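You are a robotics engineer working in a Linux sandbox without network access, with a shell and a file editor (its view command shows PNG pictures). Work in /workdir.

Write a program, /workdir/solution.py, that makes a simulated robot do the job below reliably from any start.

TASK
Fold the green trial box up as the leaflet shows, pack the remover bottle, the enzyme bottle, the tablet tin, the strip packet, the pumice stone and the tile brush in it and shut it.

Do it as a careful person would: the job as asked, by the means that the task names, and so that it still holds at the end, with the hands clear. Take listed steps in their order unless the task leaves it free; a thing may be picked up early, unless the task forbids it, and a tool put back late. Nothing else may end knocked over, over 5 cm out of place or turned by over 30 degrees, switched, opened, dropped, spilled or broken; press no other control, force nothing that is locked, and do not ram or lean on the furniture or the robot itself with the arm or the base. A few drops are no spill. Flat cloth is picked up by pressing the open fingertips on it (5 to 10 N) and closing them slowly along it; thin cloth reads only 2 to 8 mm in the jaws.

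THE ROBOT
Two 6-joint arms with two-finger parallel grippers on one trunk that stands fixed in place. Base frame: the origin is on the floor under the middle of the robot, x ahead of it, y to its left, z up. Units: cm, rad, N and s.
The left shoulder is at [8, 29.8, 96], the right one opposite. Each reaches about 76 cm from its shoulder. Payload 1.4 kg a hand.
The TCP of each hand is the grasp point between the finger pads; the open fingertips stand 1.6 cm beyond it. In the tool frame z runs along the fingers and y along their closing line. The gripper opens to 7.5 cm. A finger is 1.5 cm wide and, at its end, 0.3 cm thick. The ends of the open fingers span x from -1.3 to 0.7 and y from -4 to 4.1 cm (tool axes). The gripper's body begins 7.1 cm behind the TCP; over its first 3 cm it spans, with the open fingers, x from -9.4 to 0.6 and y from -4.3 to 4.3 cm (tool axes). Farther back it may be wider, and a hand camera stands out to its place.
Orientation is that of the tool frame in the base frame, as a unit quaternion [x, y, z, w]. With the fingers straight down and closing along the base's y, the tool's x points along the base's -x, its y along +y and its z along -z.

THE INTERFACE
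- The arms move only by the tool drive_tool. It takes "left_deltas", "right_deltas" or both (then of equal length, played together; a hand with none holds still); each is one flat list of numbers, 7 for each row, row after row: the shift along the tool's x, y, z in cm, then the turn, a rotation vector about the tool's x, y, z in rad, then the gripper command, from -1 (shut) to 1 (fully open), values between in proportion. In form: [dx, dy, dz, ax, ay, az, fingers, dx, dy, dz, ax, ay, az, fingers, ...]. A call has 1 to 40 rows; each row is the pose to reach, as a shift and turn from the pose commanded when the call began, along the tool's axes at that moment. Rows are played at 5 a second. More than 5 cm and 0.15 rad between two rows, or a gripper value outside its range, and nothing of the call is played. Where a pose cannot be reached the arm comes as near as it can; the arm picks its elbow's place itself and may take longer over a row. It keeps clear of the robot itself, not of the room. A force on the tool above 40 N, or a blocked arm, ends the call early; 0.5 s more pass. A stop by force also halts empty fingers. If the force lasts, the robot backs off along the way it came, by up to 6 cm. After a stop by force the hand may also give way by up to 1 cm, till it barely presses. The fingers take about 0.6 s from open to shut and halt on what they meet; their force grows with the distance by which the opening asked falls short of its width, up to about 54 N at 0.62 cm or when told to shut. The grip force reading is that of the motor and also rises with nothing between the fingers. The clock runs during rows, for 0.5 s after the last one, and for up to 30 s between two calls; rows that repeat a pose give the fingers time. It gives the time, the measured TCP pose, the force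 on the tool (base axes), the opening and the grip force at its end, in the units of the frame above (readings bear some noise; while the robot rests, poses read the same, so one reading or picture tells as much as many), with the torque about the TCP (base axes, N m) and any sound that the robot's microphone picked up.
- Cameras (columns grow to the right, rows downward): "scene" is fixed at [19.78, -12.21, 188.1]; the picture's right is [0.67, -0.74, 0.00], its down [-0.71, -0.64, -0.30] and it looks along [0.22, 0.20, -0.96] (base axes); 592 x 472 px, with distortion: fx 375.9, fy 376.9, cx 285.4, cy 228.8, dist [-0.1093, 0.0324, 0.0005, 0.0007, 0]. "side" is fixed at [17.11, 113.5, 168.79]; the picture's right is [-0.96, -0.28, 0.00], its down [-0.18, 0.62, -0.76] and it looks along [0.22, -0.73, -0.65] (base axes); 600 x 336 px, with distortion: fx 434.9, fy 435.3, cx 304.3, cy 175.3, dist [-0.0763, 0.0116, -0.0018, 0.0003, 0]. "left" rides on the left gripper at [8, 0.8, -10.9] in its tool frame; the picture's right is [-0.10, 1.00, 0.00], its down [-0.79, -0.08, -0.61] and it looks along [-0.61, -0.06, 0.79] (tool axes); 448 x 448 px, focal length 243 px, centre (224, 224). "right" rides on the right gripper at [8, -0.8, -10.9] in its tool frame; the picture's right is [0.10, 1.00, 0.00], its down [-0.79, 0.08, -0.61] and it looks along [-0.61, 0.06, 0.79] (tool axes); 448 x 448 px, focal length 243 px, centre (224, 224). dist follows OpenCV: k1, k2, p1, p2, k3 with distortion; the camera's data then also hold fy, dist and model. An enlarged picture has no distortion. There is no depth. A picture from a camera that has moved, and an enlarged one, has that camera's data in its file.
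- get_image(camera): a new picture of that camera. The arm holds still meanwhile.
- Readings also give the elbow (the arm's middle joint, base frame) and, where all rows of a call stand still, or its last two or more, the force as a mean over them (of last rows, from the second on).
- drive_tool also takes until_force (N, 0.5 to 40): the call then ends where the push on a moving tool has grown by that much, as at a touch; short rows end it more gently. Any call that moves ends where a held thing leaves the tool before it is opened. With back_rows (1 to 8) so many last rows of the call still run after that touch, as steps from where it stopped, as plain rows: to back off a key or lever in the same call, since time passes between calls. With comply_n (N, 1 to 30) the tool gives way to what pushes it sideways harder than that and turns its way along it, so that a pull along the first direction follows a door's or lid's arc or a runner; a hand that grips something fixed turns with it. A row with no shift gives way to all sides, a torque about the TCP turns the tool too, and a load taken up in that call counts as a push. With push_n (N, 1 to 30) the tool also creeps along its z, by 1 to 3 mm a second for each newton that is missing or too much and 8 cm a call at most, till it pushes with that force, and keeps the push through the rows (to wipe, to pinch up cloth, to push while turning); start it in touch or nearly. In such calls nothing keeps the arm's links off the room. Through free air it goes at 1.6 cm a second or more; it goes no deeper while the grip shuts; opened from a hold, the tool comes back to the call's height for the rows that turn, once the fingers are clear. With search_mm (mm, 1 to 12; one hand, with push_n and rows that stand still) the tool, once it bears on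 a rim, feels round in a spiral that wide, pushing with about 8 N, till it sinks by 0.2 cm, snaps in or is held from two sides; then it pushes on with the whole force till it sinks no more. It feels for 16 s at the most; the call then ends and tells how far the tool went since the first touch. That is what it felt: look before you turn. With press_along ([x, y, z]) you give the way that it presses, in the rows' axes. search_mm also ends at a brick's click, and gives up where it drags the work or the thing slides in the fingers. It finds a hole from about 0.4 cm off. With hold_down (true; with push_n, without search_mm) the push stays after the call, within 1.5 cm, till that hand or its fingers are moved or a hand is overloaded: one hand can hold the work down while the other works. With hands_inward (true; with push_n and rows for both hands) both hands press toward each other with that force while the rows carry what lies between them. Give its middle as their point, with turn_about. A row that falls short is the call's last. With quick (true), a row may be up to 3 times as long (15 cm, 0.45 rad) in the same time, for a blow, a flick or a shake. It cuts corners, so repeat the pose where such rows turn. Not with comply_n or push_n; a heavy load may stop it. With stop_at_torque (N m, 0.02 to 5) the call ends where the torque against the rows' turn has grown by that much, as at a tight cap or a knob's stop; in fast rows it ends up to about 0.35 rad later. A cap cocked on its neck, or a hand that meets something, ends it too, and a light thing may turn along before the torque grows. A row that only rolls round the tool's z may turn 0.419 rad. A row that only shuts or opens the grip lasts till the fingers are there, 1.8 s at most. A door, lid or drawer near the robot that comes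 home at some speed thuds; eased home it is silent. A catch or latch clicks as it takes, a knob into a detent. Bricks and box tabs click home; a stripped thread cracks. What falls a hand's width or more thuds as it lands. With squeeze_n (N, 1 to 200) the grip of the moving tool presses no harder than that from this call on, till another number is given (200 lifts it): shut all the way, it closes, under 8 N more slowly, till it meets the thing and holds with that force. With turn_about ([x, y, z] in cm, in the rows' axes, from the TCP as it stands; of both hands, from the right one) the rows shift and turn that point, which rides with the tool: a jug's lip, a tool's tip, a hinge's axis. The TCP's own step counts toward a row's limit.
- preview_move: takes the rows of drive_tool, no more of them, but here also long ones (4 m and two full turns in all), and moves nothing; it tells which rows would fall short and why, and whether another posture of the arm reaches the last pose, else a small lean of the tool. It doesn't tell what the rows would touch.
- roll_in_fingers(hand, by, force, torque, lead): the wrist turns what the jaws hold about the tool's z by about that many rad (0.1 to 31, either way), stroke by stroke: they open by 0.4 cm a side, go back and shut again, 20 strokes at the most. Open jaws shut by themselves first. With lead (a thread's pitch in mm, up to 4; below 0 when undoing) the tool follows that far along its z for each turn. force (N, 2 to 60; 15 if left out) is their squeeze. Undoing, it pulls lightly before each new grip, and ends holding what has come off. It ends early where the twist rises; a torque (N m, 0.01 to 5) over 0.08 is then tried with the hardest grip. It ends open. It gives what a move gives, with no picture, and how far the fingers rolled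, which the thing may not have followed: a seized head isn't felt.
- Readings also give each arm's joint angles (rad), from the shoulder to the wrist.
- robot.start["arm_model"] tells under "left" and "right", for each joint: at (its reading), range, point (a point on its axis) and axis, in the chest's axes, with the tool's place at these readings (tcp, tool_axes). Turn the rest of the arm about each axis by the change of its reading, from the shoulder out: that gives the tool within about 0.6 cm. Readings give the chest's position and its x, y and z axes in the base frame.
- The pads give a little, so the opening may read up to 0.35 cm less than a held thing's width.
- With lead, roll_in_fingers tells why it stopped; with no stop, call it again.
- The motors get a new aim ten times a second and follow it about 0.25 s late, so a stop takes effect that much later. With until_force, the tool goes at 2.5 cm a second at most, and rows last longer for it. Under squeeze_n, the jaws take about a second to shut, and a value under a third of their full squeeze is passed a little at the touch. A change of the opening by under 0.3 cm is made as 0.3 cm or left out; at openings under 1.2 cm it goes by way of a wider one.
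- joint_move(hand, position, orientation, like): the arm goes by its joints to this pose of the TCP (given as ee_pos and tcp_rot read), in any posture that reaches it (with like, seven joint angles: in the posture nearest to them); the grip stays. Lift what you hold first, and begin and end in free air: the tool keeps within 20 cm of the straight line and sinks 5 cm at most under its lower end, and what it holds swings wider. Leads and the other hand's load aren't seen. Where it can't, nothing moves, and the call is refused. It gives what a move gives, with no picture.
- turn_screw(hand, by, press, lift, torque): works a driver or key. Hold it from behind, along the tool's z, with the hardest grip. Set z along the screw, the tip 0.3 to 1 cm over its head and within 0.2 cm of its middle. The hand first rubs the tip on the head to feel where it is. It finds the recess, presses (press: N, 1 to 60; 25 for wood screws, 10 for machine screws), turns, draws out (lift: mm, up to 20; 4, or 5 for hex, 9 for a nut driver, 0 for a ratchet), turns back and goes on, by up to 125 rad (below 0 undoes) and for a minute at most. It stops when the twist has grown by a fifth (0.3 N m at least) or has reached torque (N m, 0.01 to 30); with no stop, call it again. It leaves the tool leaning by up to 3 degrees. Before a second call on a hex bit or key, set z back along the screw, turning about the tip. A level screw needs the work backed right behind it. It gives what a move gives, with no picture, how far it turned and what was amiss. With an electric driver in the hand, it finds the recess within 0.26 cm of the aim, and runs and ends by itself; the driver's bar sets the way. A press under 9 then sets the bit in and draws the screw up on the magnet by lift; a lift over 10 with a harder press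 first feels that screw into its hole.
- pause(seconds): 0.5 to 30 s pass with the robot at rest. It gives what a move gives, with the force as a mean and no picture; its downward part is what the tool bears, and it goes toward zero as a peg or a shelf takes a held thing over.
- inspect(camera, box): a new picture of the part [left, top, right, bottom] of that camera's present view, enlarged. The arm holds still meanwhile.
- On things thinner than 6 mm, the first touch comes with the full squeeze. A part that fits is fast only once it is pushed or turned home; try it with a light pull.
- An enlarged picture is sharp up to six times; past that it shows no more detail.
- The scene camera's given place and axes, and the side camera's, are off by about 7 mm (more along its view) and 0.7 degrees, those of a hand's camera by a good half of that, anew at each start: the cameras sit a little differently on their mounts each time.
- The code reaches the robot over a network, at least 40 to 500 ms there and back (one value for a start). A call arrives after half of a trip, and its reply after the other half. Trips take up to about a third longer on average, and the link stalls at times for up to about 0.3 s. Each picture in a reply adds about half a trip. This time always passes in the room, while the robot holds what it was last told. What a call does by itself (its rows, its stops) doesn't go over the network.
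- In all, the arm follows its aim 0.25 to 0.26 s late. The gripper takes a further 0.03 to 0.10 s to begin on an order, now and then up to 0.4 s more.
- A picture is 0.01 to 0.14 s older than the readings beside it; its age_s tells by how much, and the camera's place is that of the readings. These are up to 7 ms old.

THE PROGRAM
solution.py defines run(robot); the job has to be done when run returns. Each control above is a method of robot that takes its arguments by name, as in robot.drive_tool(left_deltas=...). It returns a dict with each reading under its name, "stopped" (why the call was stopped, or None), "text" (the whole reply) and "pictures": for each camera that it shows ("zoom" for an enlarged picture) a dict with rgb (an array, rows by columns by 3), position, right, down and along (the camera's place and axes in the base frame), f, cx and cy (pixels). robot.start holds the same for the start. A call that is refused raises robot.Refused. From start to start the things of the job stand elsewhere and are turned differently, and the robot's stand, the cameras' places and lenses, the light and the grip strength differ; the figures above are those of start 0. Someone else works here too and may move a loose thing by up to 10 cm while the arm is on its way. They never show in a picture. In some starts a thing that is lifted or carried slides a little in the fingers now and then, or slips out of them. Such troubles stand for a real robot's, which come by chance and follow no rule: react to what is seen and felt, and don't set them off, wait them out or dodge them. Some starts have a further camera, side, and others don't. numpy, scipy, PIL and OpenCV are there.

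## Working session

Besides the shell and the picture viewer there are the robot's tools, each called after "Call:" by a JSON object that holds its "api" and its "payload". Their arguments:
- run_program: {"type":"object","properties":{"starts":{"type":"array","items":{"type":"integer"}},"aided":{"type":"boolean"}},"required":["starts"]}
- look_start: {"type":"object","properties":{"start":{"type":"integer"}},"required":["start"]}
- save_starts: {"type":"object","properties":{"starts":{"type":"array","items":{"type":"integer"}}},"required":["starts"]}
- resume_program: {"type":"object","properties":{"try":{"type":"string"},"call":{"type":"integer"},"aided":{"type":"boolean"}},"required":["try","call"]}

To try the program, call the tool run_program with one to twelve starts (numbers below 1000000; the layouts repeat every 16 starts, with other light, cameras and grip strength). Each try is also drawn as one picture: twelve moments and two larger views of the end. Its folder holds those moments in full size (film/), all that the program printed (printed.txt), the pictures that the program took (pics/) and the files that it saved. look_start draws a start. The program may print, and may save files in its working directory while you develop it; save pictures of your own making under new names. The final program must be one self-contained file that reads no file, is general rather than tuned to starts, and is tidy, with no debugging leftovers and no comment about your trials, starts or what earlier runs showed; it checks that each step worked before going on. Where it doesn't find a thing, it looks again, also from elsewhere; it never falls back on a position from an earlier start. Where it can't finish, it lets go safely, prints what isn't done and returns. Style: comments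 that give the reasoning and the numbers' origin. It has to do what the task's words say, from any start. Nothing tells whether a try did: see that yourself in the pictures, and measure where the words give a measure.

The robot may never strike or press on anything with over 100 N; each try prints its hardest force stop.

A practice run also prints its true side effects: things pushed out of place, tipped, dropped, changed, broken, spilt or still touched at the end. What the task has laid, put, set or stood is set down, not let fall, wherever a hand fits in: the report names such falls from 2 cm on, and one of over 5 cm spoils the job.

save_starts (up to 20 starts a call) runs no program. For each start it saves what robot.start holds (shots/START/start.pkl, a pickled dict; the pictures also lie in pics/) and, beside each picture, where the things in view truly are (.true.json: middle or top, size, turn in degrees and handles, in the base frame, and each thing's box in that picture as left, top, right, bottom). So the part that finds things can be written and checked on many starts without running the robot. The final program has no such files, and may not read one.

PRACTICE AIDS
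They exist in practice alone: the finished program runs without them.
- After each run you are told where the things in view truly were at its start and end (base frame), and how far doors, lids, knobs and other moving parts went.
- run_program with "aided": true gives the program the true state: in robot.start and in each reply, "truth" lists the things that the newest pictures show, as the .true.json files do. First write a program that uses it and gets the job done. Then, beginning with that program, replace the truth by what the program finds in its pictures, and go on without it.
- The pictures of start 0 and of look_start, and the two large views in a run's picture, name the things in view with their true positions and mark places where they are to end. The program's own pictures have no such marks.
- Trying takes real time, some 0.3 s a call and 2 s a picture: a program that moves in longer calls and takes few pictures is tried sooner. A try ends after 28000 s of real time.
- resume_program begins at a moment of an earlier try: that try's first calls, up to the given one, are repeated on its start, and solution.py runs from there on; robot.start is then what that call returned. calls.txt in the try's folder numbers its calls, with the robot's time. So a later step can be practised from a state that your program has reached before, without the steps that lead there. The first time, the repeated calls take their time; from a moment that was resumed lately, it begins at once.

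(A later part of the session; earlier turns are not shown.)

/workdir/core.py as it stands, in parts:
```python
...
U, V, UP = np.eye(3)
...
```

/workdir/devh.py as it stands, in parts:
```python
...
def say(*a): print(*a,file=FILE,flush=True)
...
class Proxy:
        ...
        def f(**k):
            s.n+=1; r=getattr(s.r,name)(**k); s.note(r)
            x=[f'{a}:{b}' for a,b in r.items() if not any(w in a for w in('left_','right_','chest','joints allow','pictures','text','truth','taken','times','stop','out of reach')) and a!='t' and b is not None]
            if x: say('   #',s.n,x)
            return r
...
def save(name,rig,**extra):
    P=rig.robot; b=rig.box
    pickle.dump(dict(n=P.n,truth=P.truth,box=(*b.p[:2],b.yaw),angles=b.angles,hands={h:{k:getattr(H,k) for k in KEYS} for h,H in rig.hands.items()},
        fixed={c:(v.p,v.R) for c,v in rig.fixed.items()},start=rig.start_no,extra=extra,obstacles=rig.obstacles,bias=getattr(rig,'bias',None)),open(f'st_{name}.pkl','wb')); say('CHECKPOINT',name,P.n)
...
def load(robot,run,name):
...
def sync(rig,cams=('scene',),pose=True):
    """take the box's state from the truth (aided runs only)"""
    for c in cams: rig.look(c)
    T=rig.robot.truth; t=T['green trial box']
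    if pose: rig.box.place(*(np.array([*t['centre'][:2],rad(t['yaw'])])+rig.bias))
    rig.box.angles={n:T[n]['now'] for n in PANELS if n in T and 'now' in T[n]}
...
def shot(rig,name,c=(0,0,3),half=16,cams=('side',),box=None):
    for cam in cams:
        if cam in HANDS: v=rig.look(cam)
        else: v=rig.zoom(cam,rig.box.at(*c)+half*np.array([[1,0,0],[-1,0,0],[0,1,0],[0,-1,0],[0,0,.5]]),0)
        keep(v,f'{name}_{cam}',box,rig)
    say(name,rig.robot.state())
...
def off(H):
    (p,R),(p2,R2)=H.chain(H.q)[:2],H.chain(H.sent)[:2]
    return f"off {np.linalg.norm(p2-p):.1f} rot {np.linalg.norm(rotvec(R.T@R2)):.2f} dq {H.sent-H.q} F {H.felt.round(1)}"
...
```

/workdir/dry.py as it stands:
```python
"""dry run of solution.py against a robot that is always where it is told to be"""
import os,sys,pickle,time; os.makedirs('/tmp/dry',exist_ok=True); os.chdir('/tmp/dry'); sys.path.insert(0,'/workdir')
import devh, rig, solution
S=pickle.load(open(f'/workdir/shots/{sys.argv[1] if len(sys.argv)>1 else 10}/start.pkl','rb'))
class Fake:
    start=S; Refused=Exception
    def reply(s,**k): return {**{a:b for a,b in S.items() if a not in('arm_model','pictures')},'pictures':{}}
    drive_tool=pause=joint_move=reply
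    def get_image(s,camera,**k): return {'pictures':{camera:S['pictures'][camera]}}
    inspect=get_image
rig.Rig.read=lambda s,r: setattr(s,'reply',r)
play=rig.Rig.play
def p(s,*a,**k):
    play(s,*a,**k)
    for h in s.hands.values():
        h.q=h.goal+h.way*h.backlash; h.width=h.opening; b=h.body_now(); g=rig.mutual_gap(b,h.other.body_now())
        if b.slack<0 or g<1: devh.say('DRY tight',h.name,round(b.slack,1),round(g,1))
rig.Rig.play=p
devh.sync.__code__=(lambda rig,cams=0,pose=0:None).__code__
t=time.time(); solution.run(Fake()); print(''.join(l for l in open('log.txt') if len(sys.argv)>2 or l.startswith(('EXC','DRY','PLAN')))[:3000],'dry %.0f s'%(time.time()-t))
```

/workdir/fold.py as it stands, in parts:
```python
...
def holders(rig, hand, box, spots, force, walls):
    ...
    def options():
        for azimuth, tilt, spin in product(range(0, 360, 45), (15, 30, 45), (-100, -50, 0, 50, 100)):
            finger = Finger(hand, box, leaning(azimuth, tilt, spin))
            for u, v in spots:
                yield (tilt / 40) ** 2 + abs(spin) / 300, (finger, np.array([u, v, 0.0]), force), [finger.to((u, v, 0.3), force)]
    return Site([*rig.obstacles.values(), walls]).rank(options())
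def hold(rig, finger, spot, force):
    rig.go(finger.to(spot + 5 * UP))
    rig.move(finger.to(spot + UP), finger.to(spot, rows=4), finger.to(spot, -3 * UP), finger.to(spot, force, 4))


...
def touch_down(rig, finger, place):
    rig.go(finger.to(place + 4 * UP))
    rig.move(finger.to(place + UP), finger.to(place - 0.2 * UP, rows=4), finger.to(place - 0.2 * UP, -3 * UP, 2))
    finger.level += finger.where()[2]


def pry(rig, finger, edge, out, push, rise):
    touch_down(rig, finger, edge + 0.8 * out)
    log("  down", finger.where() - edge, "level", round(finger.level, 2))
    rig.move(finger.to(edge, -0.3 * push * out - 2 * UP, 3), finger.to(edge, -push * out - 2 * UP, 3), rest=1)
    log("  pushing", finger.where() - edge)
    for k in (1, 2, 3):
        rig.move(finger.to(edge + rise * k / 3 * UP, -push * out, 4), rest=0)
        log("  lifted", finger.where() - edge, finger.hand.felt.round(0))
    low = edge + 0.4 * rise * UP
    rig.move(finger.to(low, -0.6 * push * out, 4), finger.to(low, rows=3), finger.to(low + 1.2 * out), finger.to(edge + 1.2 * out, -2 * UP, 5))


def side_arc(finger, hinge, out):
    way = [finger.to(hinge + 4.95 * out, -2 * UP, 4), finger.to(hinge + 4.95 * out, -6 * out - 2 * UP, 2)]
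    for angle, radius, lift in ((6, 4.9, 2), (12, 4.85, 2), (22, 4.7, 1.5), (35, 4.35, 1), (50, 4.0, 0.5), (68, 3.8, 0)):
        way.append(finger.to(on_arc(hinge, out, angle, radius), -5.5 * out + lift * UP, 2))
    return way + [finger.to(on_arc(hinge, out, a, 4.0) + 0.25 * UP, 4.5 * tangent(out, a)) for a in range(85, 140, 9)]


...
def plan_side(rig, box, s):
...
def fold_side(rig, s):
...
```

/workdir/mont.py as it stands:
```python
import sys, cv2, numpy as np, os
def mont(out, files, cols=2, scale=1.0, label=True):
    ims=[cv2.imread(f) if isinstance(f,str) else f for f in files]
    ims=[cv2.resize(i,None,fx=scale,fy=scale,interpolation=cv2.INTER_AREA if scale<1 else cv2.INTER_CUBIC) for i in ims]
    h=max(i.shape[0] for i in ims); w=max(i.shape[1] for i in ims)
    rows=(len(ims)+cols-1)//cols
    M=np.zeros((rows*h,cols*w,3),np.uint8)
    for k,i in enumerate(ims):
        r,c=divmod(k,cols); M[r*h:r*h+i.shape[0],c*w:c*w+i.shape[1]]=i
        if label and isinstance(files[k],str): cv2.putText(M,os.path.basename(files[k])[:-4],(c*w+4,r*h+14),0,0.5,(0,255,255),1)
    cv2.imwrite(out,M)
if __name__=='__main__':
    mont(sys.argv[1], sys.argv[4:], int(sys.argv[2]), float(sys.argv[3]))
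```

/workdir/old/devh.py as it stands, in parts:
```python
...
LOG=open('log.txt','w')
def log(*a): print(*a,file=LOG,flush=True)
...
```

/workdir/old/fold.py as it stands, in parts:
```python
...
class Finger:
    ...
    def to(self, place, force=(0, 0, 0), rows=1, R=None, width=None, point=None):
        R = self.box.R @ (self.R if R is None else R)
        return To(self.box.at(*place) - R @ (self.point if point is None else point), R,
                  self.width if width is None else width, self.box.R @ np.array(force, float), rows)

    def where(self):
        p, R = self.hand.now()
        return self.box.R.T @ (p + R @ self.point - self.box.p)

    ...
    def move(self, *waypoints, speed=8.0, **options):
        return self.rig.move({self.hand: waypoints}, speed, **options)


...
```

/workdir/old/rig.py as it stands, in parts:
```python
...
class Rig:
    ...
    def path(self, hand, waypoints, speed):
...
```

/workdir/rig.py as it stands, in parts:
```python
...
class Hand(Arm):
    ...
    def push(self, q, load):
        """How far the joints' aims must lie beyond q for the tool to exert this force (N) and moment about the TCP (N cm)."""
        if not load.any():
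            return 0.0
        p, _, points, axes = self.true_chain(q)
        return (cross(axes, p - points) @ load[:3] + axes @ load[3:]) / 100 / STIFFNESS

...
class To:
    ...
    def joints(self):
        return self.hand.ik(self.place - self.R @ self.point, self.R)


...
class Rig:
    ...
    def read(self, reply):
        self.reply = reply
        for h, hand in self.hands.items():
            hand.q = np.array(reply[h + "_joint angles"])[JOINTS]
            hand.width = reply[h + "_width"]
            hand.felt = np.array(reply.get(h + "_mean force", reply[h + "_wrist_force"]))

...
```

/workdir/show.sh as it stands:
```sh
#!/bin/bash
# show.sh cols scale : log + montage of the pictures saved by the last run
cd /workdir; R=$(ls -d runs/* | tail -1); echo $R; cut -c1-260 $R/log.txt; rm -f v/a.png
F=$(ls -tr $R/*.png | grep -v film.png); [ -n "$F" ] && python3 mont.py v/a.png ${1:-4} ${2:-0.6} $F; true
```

```bash
cd /workdir && ./show.sh 4 0.7 | grep -v PLAN
```

```text
runs/033_start10
   travel left [0.47 0.55 1.92 0.12 1.46 0.67] vias 0 short 0.0
STOP stopped in row 14 (left hand): the arm was blocked (hand on something outside); the commanded pose is now the measured one [] [(np.float64(44.9), np.float64(2.9))]
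EXC ['run:7', 'fold_side:105', 'hold:43', 'move:256', 'play:234'] Trouble('stopped in row 14 (left hand): the arm was blocked (hand on something outside); the commanded pose is now the measured one')
```

```bash
cd /workdir && cat > solution.py <<'E'
import sys; sys.path.insert(0,'/workdir')
from devh import *
from fold import *
@guard
def run(robot):
    rig=load(robot,'026_start10','moved'); core.LOG[0]=lambda *a:None
    _,(f,p,F)=plan_side(rig,rig.box,-1).result; H=f.hand
    w=f.to(p,F); say('dq of G',H.push(w.joints(),w.force))
    def t(tag,*w,**k):
        t0=rig.reply['t']
        try: rig.move(*w,**k); say(tag,'ok %.1fs'%(rig.reply['t']-t0),off(H)); return True
        except Trouble as e: say(tag,'STOPPED %.1fs'%(rig.reply['t']-t0),str(e)[:20],len(w),off(H)); return False
    hold(rig,f,p,-5*UP)
    for P,N in ((0,15),(0,20),(2,20),(4,20),(6,20),(6,24),(-8,24),(-12,28)):
        F=np.array([-P,0,-N])
        t(f'{P} {N} press',f.to(p,F,4),rest=0) and t('  rest20',f.to(p,F,20),rest=0)
        rig.move(f.to(p+UP,rows=4)); rig.move(f.to(p,-3*UP,4))
E
python3 dry.py | grep -v PLAN
```

```text
 dry 3 s
```

Call:
{"api": "resume_program", "payload": {"try": "026_start10", "call": 76}}

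```text
start 10: the program ran to its end; ended at 286 s after 33 calls; force stops 0; side effects: trial box is still touched; picture: runs/034_start10/film.png
truly, at the start (base frame, cm): green trial box middle [35.3, -3.2, 74.1], turned -3.0 degrees; remover bottle middle [20.6, -25.1, 75.1], turned 98.0 degrees; green trial box inside top [35.3, -3.0, 74.3], turned -3.0 degrees; enzyme bottle middle [29.5, -32.4, 75.1], turned 48.0 degrees; tablet tin middle [58.4, -28.1, 75.1], turned 80.0 degrees; strip packet middle [35.9, 50.6, 75.0], turned 174.0 degrees; pumice stone middle [30.2, 43.3, 75.1], turned 57.0 degrees; tile brush middle [49.2, 33.8, 75.1], turned 117.0 degrees; green trial box front wall middle [34.6, -15.0, 74.1], turned to -0.0 degrees (shut 90.0, open 0.0); green trial box wall top middle [34.4, -18.0, 74.1], turned to -0.0 degrees (shut 90.0, open 0.0); green trial box left front ear middle [21.8, -14.1, 74.1], turned to -0.0 degrees (shut 90.0, open 0.0); green trial box inner wall middle [34.3, -20.9, 74.1], turned to -0.0 degrees (shut 90.0, open 0.0); green trial box left side middle [22.5, -2.4, 74.1], turned to 0.0 degrees (shut 90.0, open 0.0); green trial box right front ear middle [47.4, -15.6, 74.1], turned to -0.0 degrees (shut 90.0, open 0.0); green trial box right side middle [48.1, -3.9, 74.1], turned to 0.0 degrees (shut 90.0, open 0.0); green trial box back wall middle [36.0, 8.6, 74.1], turned to -0.0 degrees (shut 90.0, open 0.0)
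truly, at the end (base frame, cm): green trial box middle [39.3, -1.2, 74.1], turned 7.0 degrees; remover bottle middle [20.6, -25.1, 75.1], turned 98.0 degrees; green trial box inside top [39.3, -1.0, 74.3], turned 7.0 degrees; enzyme bottle middle [29.5, -32.4, 75.1], turned 48.0 degrees; tablet tin middle [58.4, -28.1, 75.1], turned 80.0 degrees; strip packet middle [35.9, 50.6, 75.0], turned 174.0 degrees; pumice stone middle [30.2, 43.3, 75.1], turned 57.0 degrees; tile brush middle [49.2, 33.8, 75.1], turned 117.0 degrees; green trial box right back ear middle [48.4, 11.8, 76.7], turned to -1.1 degrees (shut 90.0, open 0.0); green trial box back wall middle [37.8, 10.6, 74.2], turned to 0.1 degrees (shut 90.0, open 0.0); green trial box right side middle [49.8, 0.2, 76.8], turned to 80.1 degrees (shut 90.0, open 0.0); green trial box lid middle [36.4, 21.8, 74.2], turned to -0.2 degrees (shut 90.0, open 0.0); green trial box right lid wing middle [48.0, 23.6, 74.2], turned to 0.0 degrees (shut 90.0, open 0.0); green trial box left back ear middle [25.1, 8.9, 74.2], turned to 0.1 degrees (shut 90.0, open 0.0); leaflet middle [62.3, 3.6, 87.3], turned -89.0 degrees; green trial box right front ear middle [51.3, -11.5, 76.8], turned to -1.1 degrees (shut 90.0, open 0.0)
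truly, parts that move: green trial box front wall turns from 90 (shut) to 0 (open) degrees: -0 at the start, -0 to 0.1 on the way, 0.1 at the end; green trial box wall top turns from 90 (shut) to 0 (open) degrees: -0 at the start, -0 to -0 on the way, -0 at the end; green trial box left front ear turns from 90 (shut) to 0 (open) degrees: -0 at the start, -0 to 0.1 on the way, 0.1 at the end; green trial box inner wall turns from 90 (shut) to 0 (open) degrees: -0 at the start, -0 to -0 on the way, 0 at the end; green trial box left side turns from 90 (shut) to 0 (open) degrees: 0 at the start, 0 to 0 on the way, 0 at the end; green trial box right front ear turns from 90 (shut) to 0 (open) degrees: -0 at the start, -1.1 to -0 on the way, -1.1 at the end; green trial box right side turns from 90 (shut) to 0 (open) degrees: 0 at the start, 0 to 80.2 on the way, 80.1 at the end; green trial box back wall turns from 90 (shut) to 0 (open) degrees: -0 at the start, -0.1 to 0.2 on the way, 0.1 at the end
```

```bash
cd /workdir && ./show.sh 4 0.7 | grep -v PLAN
```

```text
runs/034_start10
dq of G [ 0.03  0.14  0.11  0.35  0.02 -0.04]
0 15 press ok 1.3s off 8.9 rot 0.25 dq [ 0.    0.1   0.04  0.1   0.04 -0.01] F [-1.3  2.8 17.8]
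  rest20 ok 4.6s off 8.2 rot 0.23 dq [ 0.01  0.1   0.04  0.09  0.04 -0.01] F [-3.4  3.  19. ]
0 20 press ok 1.4s off 11.5 rot 0.34 dq [ 0.    0.13  0.06  0.14  0.08 -0.03] F [-1.1  2.8 22. ]
  rest20 ok 4.6s off 9.6 rot 0.29 dq [-0.    0.1   0.04  0.13  0.07 -0.03] F [-2.8  0.2 17.8]
2 20 press ok 1.4s off 11.7 rot 0.35 dq [ 0.01  0.14  0.06  0.15  0.05 -0.03] F [-2.2  5.1 25. ]
  rest20 ok 4.5s off 11.9 rot 0.35 dq [ 0.01  0.13  0.06  0.15  0.06 -0.03] F [-1.5  3.  25.7]
4 20 press ok 1.6s off 13.1 rot 0.40 dq [ 0.02  0.13  0.07  0.2   0.02 -0.04] F [ 0.8  3.6 24.7]
  rest20 ok 4.5s off 10.8 rot 0.34 dq [ 0.01  0.09  0.06  0.2   0.03 -0.03] F [ 2.7  0.  15.2]
6 20 press ok 1.4s off 14.0 rot 0.44 dq [ 0.03  0.14  0.07  0.23  0.   -0.03] F [ 2.4  3.1 23.9]
  rest20 STOPPED 5.1s stopped in row 20 (l 1 off 0.0 rot 0.00 dq [0. 0. 0. 0. 0. 0.] F [-1.2  2.   7.2]
6 24 press STOPPED 1.9s stopped in row 4 (le 1 off 0.0 rot 0.00 dq [0. 0. 0. 0. 0. 0.] F [-1.1  2.7  8. ]
-8 24 press ok 1.4s off 8.9 rot 0.27 dq [-0.02  0.12  0.04  0.    0.2  -0.06] F [-8.4  2.7 31.8]
  rest20 ok 4.6s off 6.4 rot 0.21 dq [-0.02  0.08  0.02  0.    0.17 -0.05] F [-6.9  1.2 23.1]
-12 28 press ok 1.4s off 10.3 rot 0.32 dq [-0.04  0.13  0.04 -0.03  0.27 -0.06] F [-13.1   0.6  36.5]
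  rest20 ok 4.6s off 7.6 rot 0.28 dq [-0.03  0.09  0.01 -0.03  0.25 -0.06] F [-10.8   1.1  25.5]
```

```bash
cd /workdir && python3 - <<'E'
s=open('fold.py').read()
i,j=s.index("def pry("),s.index("def side_arc")
s=s[:i]+'''def pry(rig, finger, edge, out, push, rise):
    touch_down(rig, finger, edge + 0.8 * out)
    log("  down", finger.where() - edge, "level", round(finger.level, 2))
    low = edge + 0.4 * rise * UP
    rig.move(finger.to(edge, -0.3 * push * out - 2 * UP, 3), finger.to(edge, -push * out - 2 * UP, 3), finger.to(edge, -push * out, 3),
             finger.to(edge + rise * UP, -push * out, 12), finger.to(low, -0.6 * push * out, 4), finger.to(low, rows=3), finger.to(low + 1.2 * out))
    rig.move(finger.to(edge + 0.8 * out, -2 * UP, 5))


'''+s[j:]
s=s.replace('''                yield (tilt / 40) ** 2 + abs(spin) / 300, (finger, np.array([u, v, 0.0]), force), [finger.to((u, v, 0.3), force)]''','''                press = finger.to((u, v, 0.3), force)
                q = press.joints()
                give = 1 if q is None else np.abs(hand.push(q, press.force)[3:]).max()
                if give < 0.18:
                    yield (tilt / 40) ** 2 + abs(spin) / 300 + 5 * give, (finger, np.array([u, v, 0.0]), force), [press]''')
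s=s.replace("(15, 30, 45), (-100","(10, 22, 34, 46), (-100")
open('fold.py','w').write(s)
E
cat > solution.py <<'E'
import sys; sys.path.insert(0,'/workdir')
from devh import *
from fold import *
@guard
def run(robot):
    rig=load(robot,'026_start10','moved')
    fold_side(rig,-1); sync(rig); shot(rig,'near',cams=('side','scene'))
    save('sides',rig)
E
python3 dry.py
```

```text
PLAN left 40 -13.3 0.1 [(array([-10.15,   3.5 ,   0.  ]), array([ 0.15, -0.67, -0.73])), (array([ 2., -6.,  0.]), array([ 0.12,  0.12, -0.98]))]
PLAN right 38 -11.0 1.3 [(array([-10.15,  -7.  ,  -0.  ]), array([ 0.15,  0.67, -0.73])), (array([2., 6., 0.]), array([ 0.12, -0.12, -0.98]))]
 dry 2 s
```

Call:
{"api": "resume_program", "payload": {"try": "026_start10", "call": 76, "aided": true}}

```text
start 10: the program ran to its end; ended at 252 s after 13 calls; force stops 0; side effects: none; picture: runs/035_start10/film.png
truly, at the start (base frame, cm): green trial box middle [35.3, -3.2, 74.1], turned -3.0 degrees; remover bottle middle [20.6, -25.1, 75.1], turned 98.0 degrees; green trial box inside top [35.3, -3.0, 74.3], turned -3.0 degrees; enzyme bottle middle [29.5, -32.4, 75.1], turned 48.0 degrees; tablet tin middle [58.4, -28.1, 75.1], turned 80.0 degrees; strip packet middle [35.9, 50.6, 75.0], turned 174.0 degrees; pumice stone middle [30.2, 43.3, 75.1], turned 57.0 degrees; tile brush middle [49.2, 33.8, 75.1], turned 117.0 degrees; green trial box front wall middle [34.6, -15.0, 74.1], turned to -0.0 degrees (shut 90.0, open 0.0); green trial box wall top middle [34.4, -18.0, 74.1], turned to -0.0 degrees (shut 90.0, open 0.0); green trial box left front ear middle [21.8, -14.1, 74.1], turned to -0.0 degrees (shut 90.0, open 0.0); green trial box inner wall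 middle [34.3, -20.9, 74.1], turned to -0.0 degrees (shut 90.0, open 0.0); green trial box left side middle [22.5, -2.4, 74.1], turned to 0.0 degrees (shut 90.0, open 0.0); green trial box right front ear middle [47.4, -15.6, 74.1], turned to -0.0 degrees (shut 90.0, open 0.0); green trial box right side middle [48.1, -3.9, 74.1], turned to 0.0 degrees (shut 90.0, open 0.0); green trial box back wall middle [36.0, 8.6, 74.1], turned to -0.0 degrees (shut 90.0, open 0.0)
truly, at the end (base frame, cm): green trial box middle [39.4, -1.1, 74.1], turned 8.0 degrees; remover bottle middle [20.6, -25.1, 75.1], turned 98.0 degrees; green trial box inside top [39.3, -0.9, 74.3], turned 8.0 degrees; enzyme bottle middle [29.5, -32.4, 75.1], turned 48.0 degrees; tablet tin middle [58.4, -28.1, 75.1], turned 80.0 degrees; strip packet middle [35.9, 50.6, 75.0], turned 174.0 degrees; pumice stone middle [30.2, 43.3, 75.1], turned 57.0 degrees; tile brush middle [49.2, 33.8, 75.1], turned 117.0 degrees; green trial box back wall middle [37.7, 10.7, 74.2], turned to 0.2 degrees (shut 90.0, open 0.0); green trial box left front ear middle [28.6, -14.4, 75.2], turned to 0.1 degrees (shut 90.0, open 0.0); green trial box right back ear middle [48.3, 12.1, 76.8], turned to -1.1 degrees (shut 90.0, open 0.0); green trial box right side middle [49.9, 0.4, 76.8], turned to 80.0 degrees (shut 90.0, open 0.0); green trial box left side middle [26.9, -2.8, 75.2], turned to 24.2 degrees (shut 90.0, open 0.0); green trial box front wall middle [41.0, -12.8, 74.2], turned to 0.2 degrees (shut 90.0, open 0.0); green trial box left back ear middle [25.3, 8.8, 75.2], turned to 0.3 degrees (shut 90.0, open 0.0); green trial box wall top middle [41.4, -15.7, 74.2], turned to 0.0 degrees (shut 90.0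, open 0.0)
truly, parts that move: green trial box front wall turns from 90 (shut) to 0 (open) degrees: -0 at the start, -0 to 0.2 on the way, 0.2 at the end; green trial box wall top turns from 90 (shut) to 0 (open) degrees: -0 at the start, -0 to -0 on the way, 0 at the end; green trial box left front ear turns from 90 (shut) to 0 (open) degrees: -0 at the start, -0 to 0.1 on the way, 0.1 at the end; green trial box inner wall turns from 90 (shut) to 0 (open) degrees: -0 at the start, -0 to -0 on the way, 0 at the end; green trial box left side turns from 90 (shut) to 0 (open) degrees: 0 at the start, 0 to 26 on the way, 24.2 at the end; green trial box right front ear turns from 90 (shut) to 0 (open) degrees: -0 at the start, -1.1 to -0 on the way, -1.1 at the end; green trial box right side turns from 90 (shut) to 0 (open) degrees: 0 at the start, 0 to 80.2 on the way, 80 at the end; green trial box back wall turns from 90 (shut) to 0 (open) degrees: -0 at the start, -0.1 to 0.2 on the way, 0.2 at the end
```

```bash
cd /workdir && ./show.sh 4 0.7 | grep -v PLAN
```

```text
runs/035_start10
   travel left [ 0.64  0.72  1.52  0.68  1.55 -0.06] vias 0 short 0.0
   travel right [ 0.57  0.07  2.67 -0.14  1.   -1.06] vias 0 short 0.0
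  down [-1.44 -0.18  0.  ] level -0.37
  over [-4.33 -0.43  1.61]
near [89] far=80 near=24 box [39.4, -1.1, 74.1] 8.0 t0
CHECKPOINT sides 89
```

```bash
cd /workdir && ls && wc -l *.py
```

```text
__pycache__
an.py
body.py
cal.py
cal2.py
cal3.py
calib.py
core.py
dev.py
devh.py
dry.py
fold.py
fr.py
geo.py
kin.py
mont.py
ol.py
old
pics
rect.py
rig.py
runs
shots
show.sh
solution.py
st.py
start0
top.py
tr.py
v
vis.py
   34 an.py
   37 body.py
   22 cal.py
   39 cal2.py
   36 cal3.py
   85 calib.py
  125 core.py
  103 dev.py
   91 devh.py
   20 dry.py
  137 fold.py
   11 fr.py
   15 geo.py
   43 kin.py
   13 mont.py
   20 ol.py
   14 rect.py
  399 rig.py
    8 solution.py
   10 st.py
   17 top.py
   19 tr.py
  176 vis.py
 1474 total
```

```bash
cd /workdir && cat core.py
```

```text
from collections import namedtuple
from itertools import product

import cv2
import numpy as np
from scipy.optimize import least_squares
from scipy.spatial import cKDTree
from scipy.spatial.distance import cdist
from scipy.spatial.transform import Rotation

HANDS = ("left", "right")
TABLE = 74.0
U, V, UP = np.eye(3)
rad = np.radians


LOG = [lambda *a: None]


def log(*a):
    LOG[0](*a)


class Trouble(Exception):
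    """A step could not be done."""


def unit(v):
    v = np.array(v, float)
    return v / np.linalg.norm(v)


def wrap(angle):
    return (angle + np.pi) % (2 * np.pi) - np.pi


def turn(axis, angle):
    """Rotation matrix about a unit axis (angle in rad)."""
    return rotmat(np.multiply(axis, angle))


def rotvec(R):
    return cv2.Rodrigues(np.ascontiguousarray(R))[0].ravel()


def rotmat(v):
    return cv2.Rodrigues(np.array(v, float))[0]


def cross(a, b):
    return a[..., [1, 2, 0]] * b[..., [2, 0, 1]] - a[..., [2, 0, 1]] * b[..., [1, 2, 0]]


def frame(z, y):
    """Tool orientation with the fingers along z, closing as nearly as possible along y."""
    z = unit(z)
    y = np.array(y, float)
    y = unit(y - z * (y @ z))
    return np.column_stack([cross(y, z), y, z])


JOINTS = [0, 1, 3, 4, 5, 6]
STIFFNESS = np.array([80, 80, 80, 10, 10, 10.0])
UPRIGHT = np.array([0, 0, 1, 1, 1, 0]) * np.pi / 2
TIP = 1.3


class Arm:
    def __init__(self, model, chest):
        self.at = np.array(model["at"])[JOINTS]
        self.limits = np.array(model["range"])[JOINTS]
        self.points = np.array(model["point"])[JOINTS] + chest
        self.axes = np.array([unit(model["axis"][j]) for j in JOINTS])
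        self.tcp = np.array(model["tcp"]) + chest
        self.tool = Rotation.from_matrix(np.array(model["tool_axes"]).T).as_matrix()
        p, self.down, points, axes = self.chain(UPRIGHT)
        self.senses = np.sign((axes * [UP, V, V, V, U, UP]).sum(1))
        wrist = np.r_[points[5][:2], points[4][2]]
        self.wrist = self.down.T @ (wrist - p)
        self.links = np.diff([complex(x, z) for x, _, z in (*points[:4], wrist)])

    def chain(self, q):
        R, t, points, axes = np.eye(3), np.zeros(3), [], []
        for point, axis, angle in zip(self.points, self.axes, q - self.at):
            points.append(R @ point + t)
            axes.append(R @ axis)
            r = turn(axis, angle)
            t, R = t + R @ (point - r @ point), R @ r
        return R @ self.tcp + t, R @ self.tool, np.array(points), np.array(axes)

    def inverse(self, p, R):
        """Joint angles for a pose, elbow up (None: too far)."""
        x, y, z = p + R @ self.wrist - self.points[0]
        yaw = np.arctan2(y, x)
        M = turn(UP, -yaw) @ R @ self.down.T
        pitch, roll, spin = np.arctan2(M[0, 2], M[2, 2]), -np.arcsin(np.clip(M[1, 2], -1, 1)), np.arctan2(M[1, 0], M[1, 1])
        shoulder, upper, fore, last = self.links
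        span = complex(np.hypot(x, y), z) - shoulder - last * np.exp(-1j * pitch)
        bend = (abs(span) ** 2 - abs(upper) ** 2 - abs(fore) ** 2) / (2 * abs(upper) * abs(fore))
        if abs(bend) > 1:
            return None
        elbow = np.angle(fore / upper) + np.arccos(bend)
        lift = np.angle((upper + fore * np.exp(-1j * elbow)) / span)
        return wrap(UPRIGHT + self.senses * [yaw, lift, elbow, pitch - lift - elbow, roll, spin])


HAND_SPHERES = np.array([(*p, 2.2) for p in np.linspace((8.85, 0, -12), (1.06, 0, -10.5), 4)]
                        + [(x, y, -6.3, 1.85) for x in (-8.85, -4.5, -0.2) for y in (-5.3, 0, 5.3)]
                        + [(-4.4, 0, z, 3.95) for z in (-11, -14, -17)])
FINGER_SPHERES = np.array([(-0.1, 0.15, 0.7, 0.7), (-0.4, 0.4, -1, 1), (-0.5, 0.9, -3, 1.2), (-3.3, 0.7, -3, 1.2)])
PLATE = np.array([-20, -42.1, 79.8]), np.array([15.7, 42.1, 85.0])


def spheres(chain, width):
    p, R, points, _ = chain
    fingers = FINGER_SPHERES + [0, width / 2, 0, 0]
    hand = np.vstack([fingers, fingers * [1, -1, 1, 1], HAND_SPHERES])
    t = np.linspace(0, 1, 7)[:, None]
    centres = np.vstack([hand[:, :3] @ R.T + p, points[4] + t[::3] * (points[3] - points[4]), points[3] + t * (points[2] - points[3])])
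    return centres, np.r_[hand[:, 3], [3.95] * 3, [5.55] * 7]


def plate_gap(centres, radii):
    d = np.maximum(PLATE[0] - centres, centres - PLATE[1])
    return (np.linalg.norm(np.maximum(d, 0), axis=1) - radii).min()
```

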